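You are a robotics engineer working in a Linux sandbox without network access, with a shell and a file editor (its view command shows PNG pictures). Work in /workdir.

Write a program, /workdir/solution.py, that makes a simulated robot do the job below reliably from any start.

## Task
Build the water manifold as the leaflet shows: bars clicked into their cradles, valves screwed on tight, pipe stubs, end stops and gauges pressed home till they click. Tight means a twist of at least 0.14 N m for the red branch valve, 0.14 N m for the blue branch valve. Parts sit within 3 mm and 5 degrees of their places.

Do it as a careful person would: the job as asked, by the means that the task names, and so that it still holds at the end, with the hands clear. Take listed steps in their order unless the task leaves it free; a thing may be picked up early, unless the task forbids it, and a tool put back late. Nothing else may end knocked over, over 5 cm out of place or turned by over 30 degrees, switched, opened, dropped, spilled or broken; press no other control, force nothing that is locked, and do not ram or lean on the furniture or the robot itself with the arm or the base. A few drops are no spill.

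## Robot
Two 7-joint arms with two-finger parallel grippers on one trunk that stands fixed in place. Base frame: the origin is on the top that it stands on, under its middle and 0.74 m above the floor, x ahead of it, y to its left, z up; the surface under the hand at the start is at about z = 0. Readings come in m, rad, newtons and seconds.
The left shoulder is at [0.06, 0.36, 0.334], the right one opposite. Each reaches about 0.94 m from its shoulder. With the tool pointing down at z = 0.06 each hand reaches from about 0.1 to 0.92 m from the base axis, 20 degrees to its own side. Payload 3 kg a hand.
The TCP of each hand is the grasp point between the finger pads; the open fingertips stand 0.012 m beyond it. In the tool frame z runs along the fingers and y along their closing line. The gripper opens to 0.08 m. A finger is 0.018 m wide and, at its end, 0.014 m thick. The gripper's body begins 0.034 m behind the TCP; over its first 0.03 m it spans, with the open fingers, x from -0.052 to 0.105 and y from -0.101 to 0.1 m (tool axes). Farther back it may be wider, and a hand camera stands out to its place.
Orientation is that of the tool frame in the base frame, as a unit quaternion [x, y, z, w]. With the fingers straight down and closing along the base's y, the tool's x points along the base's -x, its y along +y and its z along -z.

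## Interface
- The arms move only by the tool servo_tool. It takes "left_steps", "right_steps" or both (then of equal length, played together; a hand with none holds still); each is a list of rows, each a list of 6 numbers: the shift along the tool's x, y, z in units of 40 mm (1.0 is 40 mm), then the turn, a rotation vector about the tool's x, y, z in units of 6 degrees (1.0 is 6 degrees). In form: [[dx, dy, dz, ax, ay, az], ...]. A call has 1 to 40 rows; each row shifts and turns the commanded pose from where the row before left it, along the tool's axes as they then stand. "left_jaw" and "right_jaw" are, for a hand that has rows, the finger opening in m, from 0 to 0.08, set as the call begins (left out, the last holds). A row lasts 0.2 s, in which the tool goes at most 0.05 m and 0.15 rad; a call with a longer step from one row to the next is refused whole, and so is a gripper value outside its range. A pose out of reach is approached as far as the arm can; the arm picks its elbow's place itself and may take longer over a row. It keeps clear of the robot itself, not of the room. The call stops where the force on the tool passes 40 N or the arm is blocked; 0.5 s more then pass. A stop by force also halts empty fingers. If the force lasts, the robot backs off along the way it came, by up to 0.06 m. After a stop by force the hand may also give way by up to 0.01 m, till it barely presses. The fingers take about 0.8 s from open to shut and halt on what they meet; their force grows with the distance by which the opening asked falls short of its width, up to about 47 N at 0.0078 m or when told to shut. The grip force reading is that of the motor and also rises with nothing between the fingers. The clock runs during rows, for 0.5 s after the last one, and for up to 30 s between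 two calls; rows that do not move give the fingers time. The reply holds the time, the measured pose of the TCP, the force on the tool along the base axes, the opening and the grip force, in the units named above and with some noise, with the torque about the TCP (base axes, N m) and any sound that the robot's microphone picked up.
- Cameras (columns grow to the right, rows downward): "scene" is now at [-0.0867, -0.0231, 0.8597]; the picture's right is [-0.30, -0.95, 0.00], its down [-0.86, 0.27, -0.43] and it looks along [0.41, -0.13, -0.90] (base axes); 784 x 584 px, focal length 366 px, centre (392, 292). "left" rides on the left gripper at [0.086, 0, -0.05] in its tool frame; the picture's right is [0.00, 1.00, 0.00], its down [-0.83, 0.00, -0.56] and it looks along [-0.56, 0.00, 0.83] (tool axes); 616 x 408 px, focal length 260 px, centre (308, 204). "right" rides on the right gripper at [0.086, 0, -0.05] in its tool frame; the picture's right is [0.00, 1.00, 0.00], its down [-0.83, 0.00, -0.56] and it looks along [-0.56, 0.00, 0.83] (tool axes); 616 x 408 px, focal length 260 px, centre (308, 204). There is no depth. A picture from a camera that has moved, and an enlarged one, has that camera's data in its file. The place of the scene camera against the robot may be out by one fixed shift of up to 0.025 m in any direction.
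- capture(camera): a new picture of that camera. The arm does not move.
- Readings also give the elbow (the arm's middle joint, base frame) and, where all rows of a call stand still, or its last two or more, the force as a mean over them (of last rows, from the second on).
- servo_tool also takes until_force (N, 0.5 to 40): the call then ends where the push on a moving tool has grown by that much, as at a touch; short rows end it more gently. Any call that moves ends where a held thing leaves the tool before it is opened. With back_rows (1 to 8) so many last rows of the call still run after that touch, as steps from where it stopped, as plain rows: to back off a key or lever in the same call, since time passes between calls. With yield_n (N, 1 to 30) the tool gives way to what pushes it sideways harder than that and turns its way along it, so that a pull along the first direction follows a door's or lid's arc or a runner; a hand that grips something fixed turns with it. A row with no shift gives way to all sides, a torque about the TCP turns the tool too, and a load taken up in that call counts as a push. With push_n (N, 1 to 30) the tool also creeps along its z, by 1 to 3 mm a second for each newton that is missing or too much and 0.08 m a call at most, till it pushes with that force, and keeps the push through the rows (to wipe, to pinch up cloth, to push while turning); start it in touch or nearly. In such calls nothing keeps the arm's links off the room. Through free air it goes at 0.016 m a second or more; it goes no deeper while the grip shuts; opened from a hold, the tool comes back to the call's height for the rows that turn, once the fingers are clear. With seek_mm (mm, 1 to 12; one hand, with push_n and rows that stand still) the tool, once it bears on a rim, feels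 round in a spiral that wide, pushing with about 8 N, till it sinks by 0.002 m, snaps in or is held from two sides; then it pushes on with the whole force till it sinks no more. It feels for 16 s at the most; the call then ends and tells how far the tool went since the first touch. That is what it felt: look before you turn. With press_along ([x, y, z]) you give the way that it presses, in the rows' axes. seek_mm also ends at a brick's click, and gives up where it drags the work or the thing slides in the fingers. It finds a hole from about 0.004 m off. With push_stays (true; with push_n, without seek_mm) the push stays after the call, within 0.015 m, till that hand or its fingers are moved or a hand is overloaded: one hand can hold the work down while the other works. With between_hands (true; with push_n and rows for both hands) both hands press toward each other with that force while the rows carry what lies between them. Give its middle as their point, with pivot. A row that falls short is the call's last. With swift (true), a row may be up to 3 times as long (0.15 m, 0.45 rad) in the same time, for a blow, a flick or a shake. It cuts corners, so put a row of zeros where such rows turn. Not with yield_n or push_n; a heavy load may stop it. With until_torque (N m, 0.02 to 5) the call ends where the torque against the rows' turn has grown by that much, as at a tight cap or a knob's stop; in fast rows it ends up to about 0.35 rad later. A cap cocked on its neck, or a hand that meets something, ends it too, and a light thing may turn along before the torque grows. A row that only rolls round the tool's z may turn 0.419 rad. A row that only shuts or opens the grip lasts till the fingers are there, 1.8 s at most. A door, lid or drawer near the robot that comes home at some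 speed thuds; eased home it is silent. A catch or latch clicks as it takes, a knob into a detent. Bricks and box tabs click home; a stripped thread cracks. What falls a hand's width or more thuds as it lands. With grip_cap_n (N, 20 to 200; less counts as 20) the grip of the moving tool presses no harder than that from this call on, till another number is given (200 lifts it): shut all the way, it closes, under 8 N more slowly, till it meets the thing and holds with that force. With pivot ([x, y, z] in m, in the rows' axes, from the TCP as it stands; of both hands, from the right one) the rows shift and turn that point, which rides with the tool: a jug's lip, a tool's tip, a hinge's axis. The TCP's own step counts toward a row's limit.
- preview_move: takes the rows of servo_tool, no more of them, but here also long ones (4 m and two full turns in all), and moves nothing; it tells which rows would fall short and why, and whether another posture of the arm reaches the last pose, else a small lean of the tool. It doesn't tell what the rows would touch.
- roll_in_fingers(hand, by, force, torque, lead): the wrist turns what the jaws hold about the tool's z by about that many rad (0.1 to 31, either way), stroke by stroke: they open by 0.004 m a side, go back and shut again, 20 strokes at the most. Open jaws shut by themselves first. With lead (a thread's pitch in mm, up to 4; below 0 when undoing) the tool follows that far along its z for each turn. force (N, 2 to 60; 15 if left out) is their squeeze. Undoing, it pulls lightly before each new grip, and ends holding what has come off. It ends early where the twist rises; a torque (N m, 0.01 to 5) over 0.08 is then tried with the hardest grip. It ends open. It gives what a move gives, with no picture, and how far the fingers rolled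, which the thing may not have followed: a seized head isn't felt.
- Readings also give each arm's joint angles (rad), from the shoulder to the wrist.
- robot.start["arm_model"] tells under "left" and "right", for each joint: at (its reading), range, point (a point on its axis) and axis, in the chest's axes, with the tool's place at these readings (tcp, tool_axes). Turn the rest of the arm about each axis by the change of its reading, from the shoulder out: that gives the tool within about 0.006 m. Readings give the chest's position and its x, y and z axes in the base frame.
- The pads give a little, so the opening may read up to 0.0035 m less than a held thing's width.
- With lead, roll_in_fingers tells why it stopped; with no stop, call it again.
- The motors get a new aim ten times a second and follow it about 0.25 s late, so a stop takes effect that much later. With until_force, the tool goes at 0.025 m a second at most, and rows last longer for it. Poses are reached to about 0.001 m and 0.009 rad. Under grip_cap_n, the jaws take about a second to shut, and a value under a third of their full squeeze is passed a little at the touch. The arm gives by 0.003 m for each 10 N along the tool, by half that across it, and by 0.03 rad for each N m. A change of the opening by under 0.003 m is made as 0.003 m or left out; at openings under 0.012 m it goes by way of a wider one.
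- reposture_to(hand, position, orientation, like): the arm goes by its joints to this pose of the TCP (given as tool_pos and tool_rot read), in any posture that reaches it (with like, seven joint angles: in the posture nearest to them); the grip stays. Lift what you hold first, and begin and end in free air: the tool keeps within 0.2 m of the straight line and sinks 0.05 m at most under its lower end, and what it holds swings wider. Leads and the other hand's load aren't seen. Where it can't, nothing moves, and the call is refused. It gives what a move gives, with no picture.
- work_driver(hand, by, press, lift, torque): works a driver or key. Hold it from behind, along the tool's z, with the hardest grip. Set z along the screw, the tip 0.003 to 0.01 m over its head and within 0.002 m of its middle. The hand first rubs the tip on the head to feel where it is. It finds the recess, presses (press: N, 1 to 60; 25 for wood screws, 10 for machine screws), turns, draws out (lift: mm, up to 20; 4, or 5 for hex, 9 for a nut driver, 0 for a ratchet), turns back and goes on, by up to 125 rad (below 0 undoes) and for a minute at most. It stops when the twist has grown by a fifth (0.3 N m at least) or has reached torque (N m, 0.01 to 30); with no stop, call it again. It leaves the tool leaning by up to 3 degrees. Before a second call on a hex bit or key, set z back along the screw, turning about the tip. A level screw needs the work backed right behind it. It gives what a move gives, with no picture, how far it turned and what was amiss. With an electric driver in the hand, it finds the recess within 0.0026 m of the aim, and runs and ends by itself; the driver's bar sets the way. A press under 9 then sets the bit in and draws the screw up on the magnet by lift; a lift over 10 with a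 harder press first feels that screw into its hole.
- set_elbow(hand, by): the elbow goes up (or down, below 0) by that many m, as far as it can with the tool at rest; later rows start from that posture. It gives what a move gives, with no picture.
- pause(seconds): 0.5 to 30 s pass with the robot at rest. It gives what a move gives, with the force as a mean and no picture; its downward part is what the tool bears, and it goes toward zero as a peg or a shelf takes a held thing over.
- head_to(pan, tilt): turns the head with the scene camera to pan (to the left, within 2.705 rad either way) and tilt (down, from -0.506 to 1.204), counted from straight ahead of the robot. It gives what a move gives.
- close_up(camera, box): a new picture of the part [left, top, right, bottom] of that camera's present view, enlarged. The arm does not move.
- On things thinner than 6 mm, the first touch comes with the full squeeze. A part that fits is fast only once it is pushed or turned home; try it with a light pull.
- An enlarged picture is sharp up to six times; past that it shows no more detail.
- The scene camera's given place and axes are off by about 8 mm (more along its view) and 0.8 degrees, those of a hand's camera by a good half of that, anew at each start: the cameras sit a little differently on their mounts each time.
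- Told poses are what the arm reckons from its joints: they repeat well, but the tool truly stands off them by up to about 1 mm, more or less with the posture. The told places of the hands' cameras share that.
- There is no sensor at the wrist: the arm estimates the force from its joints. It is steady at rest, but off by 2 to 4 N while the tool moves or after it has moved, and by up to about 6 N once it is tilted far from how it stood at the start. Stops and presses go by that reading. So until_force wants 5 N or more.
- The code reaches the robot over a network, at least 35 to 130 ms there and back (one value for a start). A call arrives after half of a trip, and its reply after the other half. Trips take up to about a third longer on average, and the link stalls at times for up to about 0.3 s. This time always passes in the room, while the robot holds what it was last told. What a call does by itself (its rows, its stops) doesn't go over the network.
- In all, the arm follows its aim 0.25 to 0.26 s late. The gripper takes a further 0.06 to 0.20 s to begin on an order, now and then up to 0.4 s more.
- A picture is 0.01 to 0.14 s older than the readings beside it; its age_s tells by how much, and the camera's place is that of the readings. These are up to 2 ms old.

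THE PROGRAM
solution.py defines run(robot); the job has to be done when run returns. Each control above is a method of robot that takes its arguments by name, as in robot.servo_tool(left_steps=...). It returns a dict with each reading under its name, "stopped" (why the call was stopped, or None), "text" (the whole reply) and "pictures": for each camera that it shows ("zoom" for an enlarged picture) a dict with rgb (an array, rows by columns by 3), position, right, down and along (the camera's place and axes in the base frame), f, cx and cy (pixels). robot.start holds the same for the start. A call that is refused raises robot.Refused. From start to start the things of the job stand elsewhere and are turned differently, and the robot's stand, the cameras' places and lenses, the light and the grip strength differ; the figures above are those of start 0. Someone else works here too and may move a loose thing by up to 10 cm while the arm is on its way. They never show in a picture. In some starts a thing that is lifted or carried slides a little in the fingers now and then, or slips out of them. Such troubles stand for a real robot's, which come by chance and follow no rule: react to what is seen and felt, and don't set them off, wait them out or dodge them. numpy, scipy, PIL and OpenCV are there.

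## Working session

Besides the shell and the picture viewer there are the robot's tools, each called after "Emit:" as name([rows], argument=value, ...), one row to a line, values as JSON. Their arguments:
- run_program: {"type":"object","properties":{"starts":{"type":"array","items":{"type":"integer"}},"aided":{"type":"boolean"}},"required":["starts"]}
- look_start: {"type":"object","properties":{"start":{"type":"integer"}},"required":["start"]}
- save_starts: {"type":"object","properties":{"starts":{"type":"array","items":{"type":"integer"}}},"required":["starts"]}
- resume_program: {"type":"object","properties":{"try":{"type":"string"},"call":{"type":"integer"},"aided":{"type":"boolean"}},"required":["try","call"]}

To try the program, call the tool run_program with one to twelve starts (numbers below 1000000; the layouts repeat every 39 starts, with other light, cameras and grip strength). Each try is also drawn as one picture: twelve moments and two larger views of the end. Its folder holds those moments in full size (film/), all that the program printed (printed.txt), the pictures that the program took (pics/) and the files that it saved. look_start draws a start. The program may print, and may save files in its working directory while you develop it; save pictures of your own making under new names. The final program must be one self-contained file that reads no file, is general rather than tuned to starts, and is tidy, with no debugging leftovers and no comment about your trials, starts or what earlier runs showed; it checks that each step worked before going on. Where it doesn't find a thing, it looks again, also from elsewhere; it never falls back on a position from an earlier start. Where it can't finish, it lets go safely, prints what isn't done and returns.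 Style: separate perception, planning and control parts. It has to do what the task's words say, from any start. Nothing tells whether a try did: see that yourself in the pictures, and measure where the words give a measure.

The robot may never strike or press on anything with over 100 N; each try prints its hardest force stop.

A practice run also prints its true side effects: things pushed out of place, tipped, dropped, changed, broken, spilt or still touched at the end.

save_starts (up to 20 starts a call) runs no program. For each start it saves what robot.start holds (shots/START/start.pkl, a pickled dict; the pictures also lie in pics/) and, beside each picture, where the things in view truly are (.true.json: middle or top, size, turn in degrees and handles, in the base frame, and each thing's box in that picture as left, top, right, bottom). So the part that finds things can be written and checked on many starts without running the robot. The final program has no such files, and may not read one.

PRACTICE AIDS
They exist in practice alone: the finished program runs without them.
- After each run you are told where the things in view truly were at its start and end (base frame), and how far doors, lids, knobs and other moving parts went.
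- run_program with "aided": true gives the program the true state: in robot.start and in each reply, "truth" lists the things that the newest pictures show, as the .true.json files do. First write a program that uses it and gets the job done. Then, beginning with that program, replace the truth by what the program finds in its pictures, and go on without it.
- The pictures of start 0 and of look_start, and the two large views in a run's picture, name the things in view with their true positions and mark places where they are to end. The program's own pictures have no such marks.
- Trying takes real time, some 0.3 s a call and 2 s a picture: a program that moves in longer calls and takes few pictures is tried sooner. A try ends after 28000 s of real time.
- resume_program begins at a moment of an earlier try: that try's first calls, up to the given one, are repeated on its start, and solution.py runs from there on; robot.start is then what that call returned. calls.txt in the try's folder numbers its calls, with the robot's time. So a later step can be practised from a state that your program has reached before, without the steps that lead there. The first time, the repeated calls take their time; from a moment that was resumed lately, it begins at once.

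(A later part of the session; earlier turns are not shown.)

```bash
cd /workdir && wc -l src/*.py && cat src/12_parts.py && cat src/26_find.py
```

```text
   124 src/00_head.py
    82 src/10_solids.py
   163 src/12_parts.py
   132 src/20_view.py
   204 src/24_fit.py
   347 src/26_find.py
   100 src/30_scene.py
   142 src/40_kin.py
   178 src/42_room.py
    66 src/44_station.py
   134 src/46_grasp.py
   327 src/48_plan.py
   169 src/60_body.py
   140 src/62_pilot.py
   385 src/70_skills.py
   166 src/80_job.py
  2859 total


# ======================================================================================
# The things of the job
# ======================================================================================

ROWS = {RED: -47.3 * MM, BLUE: 47.3 * MM}  # the bars' places across the board
BOARD_TOP, CRADLE_FLOOR = 12 * MM, 20 * MM
STUD_PITCH = 80 * MM
BAR_TOP, STUD_TOP, VALVE_TOP = 28 * MM, 40 * MM, 58 * MM
RACK_HOLES, RACK_FLOOR, RACK_TOP = (-60 * MM, 0.0, 60 * MM), 5 * MM, 25 * MM
LENGTHS = {"short stub": 70 * MM, "long stub": 100 * MM}
PARTS = Counter({("end stop", BRASS): 4, ("gauge", WHITE): 2, **{
    (kind, colour): count for colour in ROWS for kind, count in
    (("bar", 1), ("valve", 3), ("short stub", 2), ("long stub", 1))}})
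ROUND = ("short stub", "long stub", "end stop", "gauge")
ON_SIDE = spin(EY, np.pi / 2)  # lays a thing's z along x


def board_shape():
    solids = [box(WOOD, (-88.3, 88.3), (-150, 150), (0, 12))]
    for (colour, x), end in itertools.product(ROWS.items(), (1, -1)):
        at = shift(x / MM)
        solids += [box(colour, (-19, 19), (end * 90.8, end * 120.4), (12, 19.5), at),
                   box(colour, (-19, 19), (end * 116, end * 120.4), (19.5, 30.3), at)]
        solids += [box(colour, (side * 14.8, side * 19), (end * 90.8, end * 116), (19.5, 35), at) for side in (1, -1)]
    return Shape(solids, 5 * MM)


def bar_shape(colour):
    ends = (-114, -50, -30, 30, 50, 114)
    section = [(side * y, 14 + up * z) for y, z in ((14, 11.5), (13.3, 13.3), (11.5, 14)) for side in (1, -1) for up in (1, -1)]
    solids = [Solid(colour if k % 2 else BRASS, [(x, y, z) for x in ends[k:k + 2] for y, z in section]) for k in range(5)]
    return Shape(solids + [rod(BRASS, 10.25, 28, 40, 16, shift(x)) for x in (-80, 0, 80)])


def valve_shape(colour):
    """The lever stands out along x."""
    return Shape([rod(BRASS, 16.17, 0, 14, 6), rod(BRASS, 12.9, 14, 39), rod(BRASS, 12, 39, 53.3),
                  rod(colour, 12.6, 53.3, 58), rod(BRASS, 9.6, 57, 58.1),
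                  rod(ANY, 8, 57.5, 58.2, 12), rod(ANY, 10.5, -0.05, 1, 12),
                  rod(BRASS, 4.2, 12, 18, 8, shift(z=28) @ ON_SIDE),
                  Solid(colour, [(x, y * (5 - cut), 28 + z * (15.3 - cut)) for x, cut in
                                 ((18, 1.2), (19.3, 0), (22.9, 0), (24.2, 1.2)) for y in (1, -1) for z in (1, -1)])])


def socket():
    """The open end of an end stop or a gauge: its dark ring, its rim and its bore."""
    return [rod(ANY, 12.4, 0, 4), rod(BRASS, 12, -0.03, 0.5), rod(BRASS, 8, -0.06, 0.5, 12)]


def leaflet_shape():
    """The card, which faces -x, and the room that its easel takes."""
    card = box(WHITE, (0, 1), (-214, 214), (0, 306), shift(z=2) @ spin(EY, 30 * DEG))
    easel = Solid(ANY, [(x, y, z) for x, z in ((2, 0), (155, 265), (170, 0)) for y in (-212, 212)])
    return Shape([card, easel], 8 * MM)


def arm_foot_shape():
    """The fixed foot of an arm with the column above it, a little larger than it is."""
    plate = [(x, side * y, z) for x, y in ((78, 20), (60, 55), (10, 83), (-60, 100), (-160, 66))
             for side in (1, -1) for z in (0, 25)]
    hood = lathe(ANY, [(74, 0), (74, 60), (64, 145)], 16).corners / MM
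    return Shape([Solid(ANY, np.r_[plate, hood, [(-130, 55, 115), (-130, -55, 115)]]), rod(ANY, 63, 145, 250, 16)], 7 * MM)


def mast_shape():
    """The post of the scene camera, with room for its head."""
    neck = Solid(ANY, [(x, y, z) for front, z in ((42, 70), (16, 220)) for x in (-170, front) for y in (-40, 40)])
    return Shape([rod(ANY, 54, 0, 70, 12), neck, box(ANY, (-170, 20), (-40, 40), (220, 700)),
                  box(ANY, (-200, 40), (-130, 130), (700, 960))], 12 * MM)


@functools.cache
def shape_of(kind, colour):
    if kind in LENGTHS:
        length = LENGTHS[kind] / MM
        return Shape([rod(colour, 8, 0, length), rod(ANY, 6, -0.02, 1, 12), rod(ANY, 6, length - 1, length + 0.02, 12)], 3 * MM)
    return {"board": board_shape,
            "leaflet": leaflet_shape,
            "arm foot": arm_foot_shape,
            "mast": mast_shape,
            "clutter": lambda: Shape([box(ANY, (-60, 840), (-950, 950), (105, 110))], 25 * MM),
            "back of the bench": lambda: Shape([Solid(ANY, [(x, y, z) for y in (-620, 620) for x, z in
                                                            ((500, 110), (590, 275), (840, 275))])], 25 * MM),
            "bar": lambda: bar_shape(colour),
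            "valve": lambda: valve_shape(colour),
            "rack": lambda: Shape([box(WOOD, (-85.3, 85.3), (-22.8, 22.8), (0, 24.5))]),
            "end stop": lambda: Shape(socket() + [lathe(BRASS, [(12.3, 4), (12.4, 22.5), (10.2, 25)])]),
            "gauge": lambda: Shape(socket() + [rod(BRASS, 12.2, 4, 25), rod(GREY, 19.5, 24.9, 26), rod(ANY, 20.9, 25, 39),
                                               rod(WHITE, 20.5, 39, 40)])}[kind]()


@dataclass
class Rest:
    """A way to rest on the bench, with the turns in which it is worth trying."""
    pose: np.ndarray
    yaws: np.ndarray


@functools.cache
def rest_poses(kind):
    def resting(turn, turns=2 * np.pi, step=15 * DEG):
        shape = shape_of(kind, RED)
        x, y, _ = carry(turn, shape.middle)
        return Rest(shift(-x, -y, -carry(turn, shape.corners)[:, 2].min()) @ turn, np.arange(0, turns - 1e-6, step))
    upright, over = np.eye(4), spin(EX, np.pi)
    if kind == "bar":
        return [resting(upright, np.pi, 4 * DEG), resting(spin(EX, np.pi / 2), step=4 * DEG)]
    if kind == "valve":
        return [resting(upright, step=30 * DEG), resting(over, step=30 * DEG)] + [
            resting(ON_SIDE @ spin(EZ, roll * DEG)) for roll in (90, -90, 150, -150, 60, -60)]
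    if kind in LENGTHS:
        return [resting(ON_SIDE, np.pi, 8 * DEG), resting(upright, DEG)]
    if kind in ("end stop", "gauge"):
        tilt = spin(EY, -19 * DEG if kind == "gauge" else 0)
        return [resting(upright, DEG), resting(over, DEG), resting(tilt @ ON_SIDE, step=20 * DEG)]
    return [resting(upright, np.pi, 5 * DEG) if kind == "rack" else resting(upright, step=6 * DEG)]


@dataclass(eq=False)
class Thing:
    """Something in the room, with its pose in the base frame."""
    kind: str
    colour: int
    pose: np.ndarray
    shape: Shape = None

    def __post_init__(self):
        self.shape = self.shape or shape_of(self.kind, self.colour)

    def __str__(self):
        return {RED: "red ", BLUE: "blue "}.get(self.colour, "") + self.kind

    @property
    def middle(self):
        return carry(self.pose, self.shape.middle)

    @property
    def axis(self):
        return self.pose[:3, 2]

    @property
    def points(self):
        return carry(self.pose, self.shape.points)

    @property
    def racked(self):
        return self.kind in LENGTHS and self.axis[2] > 0.9 and self.pose[2, 3] > RACK_FLOOR / 2


@functools.cache
def hand_shape(opening_mm):
    """The gripper in the tool's frame: two fingers, body, box and camera."""
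    solids = []
    for side in (1, -1):
        def finger(outline):
            return Solid(ANY, [(x * half, side * (opening_mm / 2 + y), z) for half, y, z in outline for x in (1, -1)])
        solids += [finger([(9, y, z) for y in (0, 14.3) for z in (-6, 12)]),
                   finger([(9.5, 4, -6), (9.5, 15.5, -2), (10.5, 26.5, -20), (10.5, 26.5, -34), (10.5, 9, -34)])]
    return Shape(solids + [box(ANY, (-21, 21), (-104, 104), (-112, -34)), box(ANY, (-53, -21), (-17, 17), (-82, -44)),
                           box(ANY, (21, 80), (-6, 6), (-100, -68)),
                           box(ANY, (-13, 13), (-15, 15), (-13, 13), shift(93, 0, -66) @ spin(EY, -34 * DEG))])


# ======================================================================================
# Perception: finding things
# ======================================================================================

# By how much a new guess must outdo what was seen before.
TRUST = {"end stop": 1.4}


class Sheet:
    """A view laid flat on a level just above the bench, for matching stencils of the parts."""
    CELL, LEVEL, PAD = 2 * MM, 0.02, 130

    def __init__(self, view, area, known, see_through=False):
        self.eye, self.origin = view.eye, np.asarray(area[0]) - self.PAD * self.CELL
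        x, y = np.meshgrid(*(np.arange(a, b, self.CELL) for a, b in zip(*area)))
        points = np.stack([x, y, np.full_like(x, self.LEVEL)], -1)
        share = view.sample(view.project(points)) * (view.shows(points) & view.steep(points))[..., None]
        self.share = np.pad(share, ((self.PAD, self.PAD), (self.PAD, self.PAD), (0, 0)))
        for thing in known:
            self.blank(thing, see_through and thing.kind != "leaflet")

    def cells(self, points):
        """Where points appear on the sheet."""
        ray = points - self.eye
        on_level = self.eye + ray * (self.LEVEL - self.eye[2]) / np.minimum(ray[..., 2:], -0.01)
        return (on_level[..., :2] - self.origin) / self.CELL

    def blank(self, thing, own_colours=False):
        """Wipes a thing off the sheet, or only the colours that it may show itself."""
        shown = {WOOD: [], BRASS: [BRASS, WHITE], RED: [RED, BRASS], BLUE: [BLUE, WHITE]} if own_colours else {}
        for solid in thing.shape.solids:
            ring = cv2.convexHull(self.cells(carry(thing.pose, solid.corners)).round().astype(np.int32))
            mask = np.zeros(self.share.shape[:2], np.uint8)
            cv2.fillConvexPoly(mask, ring, 1)
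            cv2.polylines(mask, [ring], True, 1, 2)
            self.share[mask > 0] *= ~np.isin(range(7), shown.get(solid.colour, range(7)))

    def stencil(self, shape, pose, colours):
        """Weights for each colour, with a rim that should not show it, and the corner cell."""
        corners = [carry(pose, s.corners) for s in shape.solids]
        cells = [self.cells(c) for c in corners]
        low = np.concatenate(cells).min(0).astype(int) - 4
        size = np.concatenate(cells).max(0).astype(int) + 5 - low
        label = np.zeros(size[::-1] * 2, np.uint8)
        for k in np.argsort([-np.linalg.norm(c.mean(0) - self.eye) for c in corners]):
            ring = cv2.convexHull((cells[k] - low + 0.25).astype(np.float32) * 2)
            cv2.fillConvexPoly(label, (ring * 16).astype(np.int32), int(shape.colours[k]), shift=4)
        rim = cv2.dilate(label, np.ones((11, 11))).astype(bool) & ~cv2.dilate(label, np.ones((3, 3))).astype(bool)
        weights = np.stack([TELLING[c] * (label == c) - 0.6 / len(colours) * rim for c in colours], -1)
        return cv2.resize(weights.astype(np.float32), size.tolist(), interpolation=cv2.INTER_AREA), low

    def matches(self, kind, colour, rests, low, high):
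        """For each way of resting, the best place with the middle between two cells: (gain, thing, rest)."""
        shape = shape_of(kind, colour)
        colours = [c for c in set(shape.colours) if TELLING[c] > 0]
        middle = (low + high) // 2
        place = self.origin + middle * self.CELL
        x0, y0 = np.maximum(low - self.PAD, 0)
        evidence = (self.share[y0:high[1] + self.PAD, x0:high[0] + self.PAD] @ LIKENESS[colours].T).clip(-1, 1)
        found = []
        for rest in rests:
            best = (0.0, None, rest)
            for yaw in rest.yaws:
                pose = shift(*place) @ spin(EZ, yaw) @ rest.pose
                weights, corner = self.stencil(shape, pose, colours)
                x, y = corner + low - middle - (x0, y0)
                width, height = weights.shape[1::-1] + high - low
                window = evidence[max(y, 0):y + height, max(x, 0):x + width]
                if window.shape[:2] == (height, width):
                    _, score, _, at = cv2.minMaxLoc(cv2.matchTemplate(window, weights, cv2.TM_CCORR))
                    gain = score - 0.35 * np.abs(weights).sum()
                    if gain > best[0]:
                        best = (gain, Thing(kind, colour, shift(*(at + low - middle) * self.CELL) @ pose), rest)
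            if best[1]:
                found.append(best)
        return found

    def blobs(self, colours):
        """Patches of these colours: first cell, last cell, and the area of each colour (m2)."""
        mask = (self.share[..., colours].sum(-1) > 0.5).astype(np.uint8)
        mask = cv2.morphologyEx(mask, cv2.MORPH_CLOSE, np.ones((3, 3)))
        count, labels, stats, _ = cv2.connectedComponentsWithStats(cv2.morphologyEx(mask, cv2.MORPH_OPEN, np.ones((3, 3))))
        for k in range(1, count):
            x, y, w, h, cells = stats[k]
            if cells >= 40:
                inside = cv2.dilate((labels[y - 3:y + h + 3, x - 3:x + w + 3] == k).astype(np.uint8), np.ones((7, 7)))
                areas = self.share[y - 3:y + h + 3, x - 3:x + w + 3][inside > 0].sum(0) * self.CELL ** 2
                yield np.array([x, y]), np.array([x + w, y + h]), areas

    def guesses(self, kinds):
        """Explains the sheet's coloured patches by things of these kinds: lists of rivals, the best first."""
        colours = list({c for kind in kinds for c in shape_of(*kind).colours if c < GREY})
        found, tried = [], set()
        for _ in range(5):
            for low, high, areas in [b for b in self.blobs(colours) if (*b[0], *b[1]) not in tried]:
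                matches = sorted((m for kind, colour in kinds if could_be(kind, colour, areas)
                                  for m in self.matches(kind, colour, rest_poses(kind), low, high)), key=lambda m: -m[0])
                if not matches:
                    tried.add((*low, *high))
                    continue
                rivals = []
                for gain, thing, rest in matches[:4]:
                    if (high - low).max() * self.CELL > 2 * thing.shape.radius + 0.04:
                        cell = ((thing.middle[:2] - self.origin) / self.CELL).astype(int)
                        closer = self.matches(thing.kind, thing.colour, [rest], cell - 8, cell + 8)
                        thing = closer[0][1] if closer else thing
                    rivals += [thing] * int(gain > 0.55 * matches[0][0])
                found.append(rivals)
                self.blank(rivals[0])
        return found


def could_be(kind, colour, areas):
    """Whether a patch holds enough of the colours that a kind of thing must show (mm2)."""
    needs = {"board": {WOOD: 15000}, "rack": {WOOD: 2000}, "bar": {BRASS: 2000, colour: 300},
             "valve": {BRASS: 250, colour: 50}, "end stop": {BRASS: 200}, "gauge": {}}.get(kind, {colour: 400})
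    if kind == "gauge" and areas[WHITE] < 300 * MM ** 2:
        needs = {BRASS: 200}
    return all(areas[c] > a * MM ** 2 for c, a in needs.items())


def overlap(a, b):
    """Whether two things would take up the same room; a stub may stand in a rack."""
    if np.linalg.norm(a.middle - b.middle) > a.shape.radius + b.shape.radius:
        return False
    if "rack" in (a.kind, b.kind) and (a.racked or b.racked):
        return False
    points = np.r_[a.shape.points, a.shape.cores]
    return b.shape.distance(carry(inverse(b.pose) @ a.pose, points)).min() < -4.5 * MM


def merit(thing, views, others, least):
    """How much of the pictures a thing explains; 0 unless one of them bears it out this well."""
    ratings = [agreement(thing, [view], others) for view in views]
    if max(score * (shown > 0.3) for score, _, shown in ratings) < least:
        return 0.0
    if min(score * (shown > 0.7) for score, _, shown in ratings) < -0.5:
        return 0.0
    odd = thing.axis[2] < -0.5 or (thing.kind in ROUND and thing.axis[2] < 0.9)
    rolled = thing.kind == "valve" and abs(thing.pose[2, 0]) > 0.3
    gains = [(score - 0.2) * size / ((view.eye - thing.middle) ** 2).sum() for view, (score, size, _) in zip(views, ratings)]
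    return (0.8 if odd else 0.9 if rolled else 1.0) * sum(gains)


def choose(rated, known):
    """The best of some rated things that have room beside each other and the known ones."""
    found = []
    for gain, thing in sorted(rated, key=lambda r: -r[0]):
        if gain > 0 and not any(overlap(thing, o) for o in known + found):
            found.append(thing)
    return found


class Glimpse:
    """The part of a view round an end stop, in cells of a millimetre."""
    # What brass, any other colour but the bench's, and darkness count in a cell, and what the cell costs, where it
    # should show: the ring, the rim, the bore, the body, brass at a flat angle (which mirrors the bench), and nothing.
    WORTH = np.array([(-0.3, 1.5, 0, -0.5), (2, 0.7, -1.5, -1), (1, 0.7, 2, -1), (2, 0.7, -1.5, -1), (1, 0.5, 0, -0.2),
                      (0, 0, 0, 0)], np.float32)
    SLACK = 4

    def __init__(self, view, middle, others):
        across = np.arange(-25, 26) * MM
        pixels = view.project(middle + np.stack(np.meshgrid(across, across), -1) @ view.pose[:3, :2].T).astype(np.float32)
        share, level = view.sample(pixels), cv2.remap(view.rgb[..., 0].astype(np.float32), pixels, None, cv2.INTER_LINEAR)
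        brass = share[..., BRASS]
        depth, owner, _, colour = (a.reshape(brass.shape) for a in view.trace(pixels.reshape(-1, 2), others))
        bright = np.percentile(level[brass >= min(brass.max(), 0.8)], 70) + 1
        coloured = np.where(owner < 0, 1 - brass - share[..., BENCH], 0.25 * (1 - brass))
        self.cells = np.stack([brass, coloured, brass * soft((0.62 - level / bright) / 0.2), 1 + 0 * brass], -1)
        self.cells[(depth < np.linalg.norm(middle - view.eye)) | (colour == BRASS)] = 0
        self.eye, self.rays = view.eye, view.rays(pixels[self.SLACK:-self.SLACK, self.SLACK:-self.SLACK])

    def likelihood(self, pose):
        """How well an end stop near a pose explains the cells."""
        shape, eye, rays = shape_of("end stop", BRASS), carry(inverse(pose), self.eye), self.rays.reshape(-1, 3) @ pose[:3, :3]
        depths = shape.hit(eye, rays)
        part = np.where(np.isfinite(depths.min(1)), depths.argmin(1), -1)
        planes, points = shape.planes[part], eye + rays * np.minimum(depths.min(1), 1)[:, None]
        facet = ((planes[..., :3] * points[:, None]).sum(-1) + planes[..., 3]).argmax(1)
        part[(part == 3) & ((planes[np.arange(len(rays)), facet, :3] * rays).sum(1) > -0.45)] = 4
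        worth = self.WORTH[part].reshape(*self.rays.shape[:2], 4)
        return cv2.matchTemplate(self.cells.astype(np.float32), worth, cv2.TM_CCORR).max() / np.abs(1)


def check_end_stop(stop, views, others):
    return True


def check_bar(bar, views, others):
    """Finds out which way up a bar is; only its studs tell, where they stand out from its body."""
    body, stud = Shape(bar.shape.solids[:-3]), Shape(bar.shape.solids[-2:-1])
    beside = without(others, bar) + [Thing(bar.kind, bar.colour, bar.pose, body)]

    def gain(pose):
        studs = [Thing(bar.kind, bar.colour, pose @ shift(k * STUD_PITCH), stud) for k in (-1, 0, 1)]
        return sum((score - 0.1) * size for score, size, _ in (agreement(s, views, beside) for s in studs))
    rolled = bar.pose @ spin(EX, np.array([1, 2, 3]) * np.pi / 2, BAR_TOP / 2 * EZ)
    best = max(rolled[rolled[:, 2, 2] > -0.5], key=gain)
    if gain(best) > gain(bar.pose) + 30 * MM ** 2:
        bar.pose = best
        fit_on_bench(bar, views, others)


def discover(views, kinds, known, area, former=()):
    """The things of some kinds (with their colours) beside the known ones; former ones may stay."""
    rated = []
    for thing in former:
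        fit_on_bench(thing, views, known + list(former))
        rated.append((TRUST.get(thing.kind, 1.08) * merit(thing, views, known + list(former), 0.25), thing))
    for view in views:
        guesses = Sheet(view, area, known).guesses(kinds)
        for thing in itertools.chain(*guesses):
            others = known + [rivals[0] for rivals in guesses if not overlap(rivals[0], thing)]
            support = fit_on_bench(thing, [view], others)
            if support > (0.5 if thing.kind == "gauge" else 0.25) and within(thing.middle, area, 0.01):
                rated.append((merit(thing, views, others, 0.55), thing))
    found = choose(rated, known)
    found = [t for k, t in enumerate(found) if t in former or merit(t, views, known + found[:k], 0.4) > 0]
    for bar in [t for t in found if t.kind == "bar"]:
        check_bar(bar, views, known + found)
    return [t for t in found if t.kind != "end stop" or check_end_stop(t, views, known + found)]


def find_board(view, known):
    """The board in a view, told from other wood by its cradles; None if it isn't there."""
    for board in discover([view], [("board", WOOD)], known, ((0.05, -0.6), (0.6, 0.6))):
        score, _, shown = agreement(Thing("board", WOOD, board.pose, Shape(board.shape.solids[1:])), [view], known)
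        if score > 0.5 and shown > 0.45:
            return board
    return None


def find_stray(kind, colour, views, known, area):
    """A part that has fallen onto other things, and may lie at any height and slope; None if there is none."""
    def fitness(thing):
        score, size, _ = agreement(thing, views, known)
        return (score - 0.2) * size
    starts, rated = [], []
    for view in views:
        for guess in itertools.chain(*Sheet(view, area, known, see_through=True).guesses([(kind, colour)])):
            ray = (view.eye - guess.middle) / (view.eye - guess.middle)[2]
            raised_guesses = [Thing(kind, colour, shift(*height * ray) @ guess.pose) for height in np.arange(0, 0.1, 0.012)]
            starts.append(max(((fitness(t), t) for t in raised_guesses), key=lambda r: r[0]))
    for _, start in sorted(starts, key=lambda r: -r[0])[:6]:
        across = unit(np.cross(start.pose[:3, 0] if kind == "bar" else start.axis, EZ) + 1e-6 * EX)
        for slope in np.array([0, 1, -1]) * (10 if kind == "bar" else 35) * DEG:
            thing = Thing(kind, colour, spin(across, slope, start.middle) @ start.pose)
            support = fit_freely(thing, views, known)
            if support > 0.3 and thing.points[:, 2].min() > -4 * MM:
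                rated.append((support * merit(thing, views, known, 0.5), thing))
    return next(iter(choose(rated, known)), None)


def at_rest(kind, pose, floor):
    """The pose in which a thing comes to rest on a level floor, let go just above it."""
    def tilt(rest):
        up = rest.pose[2, :3]
        return np.arccos(np.clip(up @ pose[2, :3], -1, 1)) if kind not in ROUND else abs(np.arccos(up[2]) - np.arccos(pose[2, 2].clip(-1, 1)))
    shape, rest = shape_of(kind, RED), min(rest_poses(kind), key=tilt)
    middle = carry(pose, shape.middle)
    along = np.argmin(np.abs(rest.pose[2, :3])) if abs(rest.pose[2, 2]) > 0.9 else 2
    yaw = heading(pose[:3, along]) - heading(rest.pose[:3, along])
    return shift(*middle[:2], floor) @ spin(EZ, yaw) @ rest.pose


def holes_of(rack):
    return [rack.pose @ shift(x, 0, RACK_FLOOR) for x in RACK_HOLES]


def stub_in(hole, things):
    return next((t for t in things if t.racked and np.linalg.norm(t.pose[:3, 3] - hole[:3, 3]) < 25 * MM), None)


def fit_lean(stub, hole, views, others):
    """Fits a stub that leans in a rack's hole."""
    pivot = carry(hole, (RACK_TOP - RACK_FLOOR) / 2 * EZ)
    stub.pose = shift(*pivot) @ turn_onto(EZ, stub.axis) @ shift(*-pivot) @ hole
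    fit(stub, views, others, frame(p=pivot), (0, 0, 0, 0.08, 0.08, 0))


def find_leaning(kind, colour, views, known):
    """A stub that has fallen back into a rack, and leans there; None if there is none."""
    rated = []
    for hole in [hole for rack in known if rack.kind == "rack" for hole in holes_of(rack) if not stub_in(hole, known)]:
        rivals = [Thing(kind, colour, hole @ spin(flat(way), lean * DEG, (RACK_TOP - RACK_FLOOR) / 2 * EZ))
                  for lean in (4, 8, 12) for way in ALL_ROUND]
        stub = max(rivals, key=lambda rival: agreement(rival, views, known)[0])
        fit_lean(stub, hole, views, known)
        rated.append((merit(stub, views, known, 0.4), stub))
    return next(iter(choose(rated, known)), None)


def stubs_in(rack, views, known, former):
    """The stubs in a rack's holes, new ones taken for short; former ones stay unless the pictures deny them."""
    views, found = [view for view in views if view.true_to_colour(rack)], []
    for hole in holes_of(rack):
        same = stub_in(hole, former)
        others = known + without(former, same)
        if same:
            if same.axis[2] < np.cos(2 * DEG) and views:
                fit_lean(same, hole, views, others)
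            else:
                same.pose = hole
            score, _, shown = agreement(Thing("short stub", same.colour, same.pose), views, others)
            if score > -0.3 or shown < 0.4:
                found.append(same)
                continue
        rivals = [Thing("short stub", colour, hole) for colour in ROWS if views]
        found += choose([(merit(stub, views, others, 0.4), stub) for stub in rivals], known)
    return found


def told_by_length(stubs, colour, views, known):
    """The racked stubs of one colour, the long one being that whose upper end the pictures bear out best."""
    def gain(stub):
        usable = [view for view in views if view.true_to_colour(stub)]
        score, size, _ = agreement(Thing("long stub", colour, stub.pose, upper_end), usable, known + short)
        return (score - 0.5) * size + 150 * MM ** 2 * (stub.kind == "long stub")
    upper_end = Shape([rod(colour, 8, *np.array(list(LENGTHS.values())) / MM)], 3 * MM)
    short = [Thing("short stub", stub.colour, stub.pose) for stub in stubs]
    stubs = [stub for stub in stubs if stub.colour == colour]
    left, tallest = PARTS - Counter((t.kind, t.colour) for t in known), max(stubs, key=gain, default=None)
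    has_long = stubs and left["long stub", colour] and (gain(tallest) > 0 or len(stubs) > left["short stub", colour])
    kinds = ["long stub" if has_long and stub is tallest else "short stub" for stub in stubs]
    return [stub if stub.kind == kind else Thing(kind, colour, stub.pose) for stub, kind in zip(stubs, kinds)]


def find_leaflet(views, board):
    """The leaflet behind the board: the pose in which its card's rim parts pale from coloured."""
    corners = shape_of("leaflet", WHITE).solids[0].corners[[0, 2, 3, 1]]
    share = np.linspace(0.02, 0.98, 16)[:, None, None]
    rim = corners + share * (np.roll(corners, -1, 0) - corners)
    inward = unit(np.roll(corners, -2, 0) - np.roll(corners, -1, 0))
    best = np.array([board.pose[0, 3] + 0.24, board.pose[1, 3], 0.0])
    for step, counts in ((0.016, (9, 13, 8)), (0.006, (3, 3, 3)), (0.003, (3, 3, 3))):
        tries = best + step * np.array(list(itertools.product(*(range(-n, n + 1) for n in counts)))) * (1, 1, 3)
        poses = frame(rot(EZ, tries[:, 2]), tries * (1, 1, 0))
        inner, outer = (carry(poses, (rim + side * step * inward).reshape(-1, 3)) for side in (1, -1))
        score = np.zeros(len(tries))
        for view in views:
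            pale = [view.sample(view.project(p)) @ np.array([0, 0, 0, 0, 0, 1, 0.7]) for p in (inner, outer)]
            score += ((pale[0] - pale[1]) * (view.shows(inner) & view.shows(outer))).sum(1)
        best = tries[score.argmax()]
    return Thing("leaflet", WHITE, poses[score.argmax()]) if score.max() > 8 else None
```

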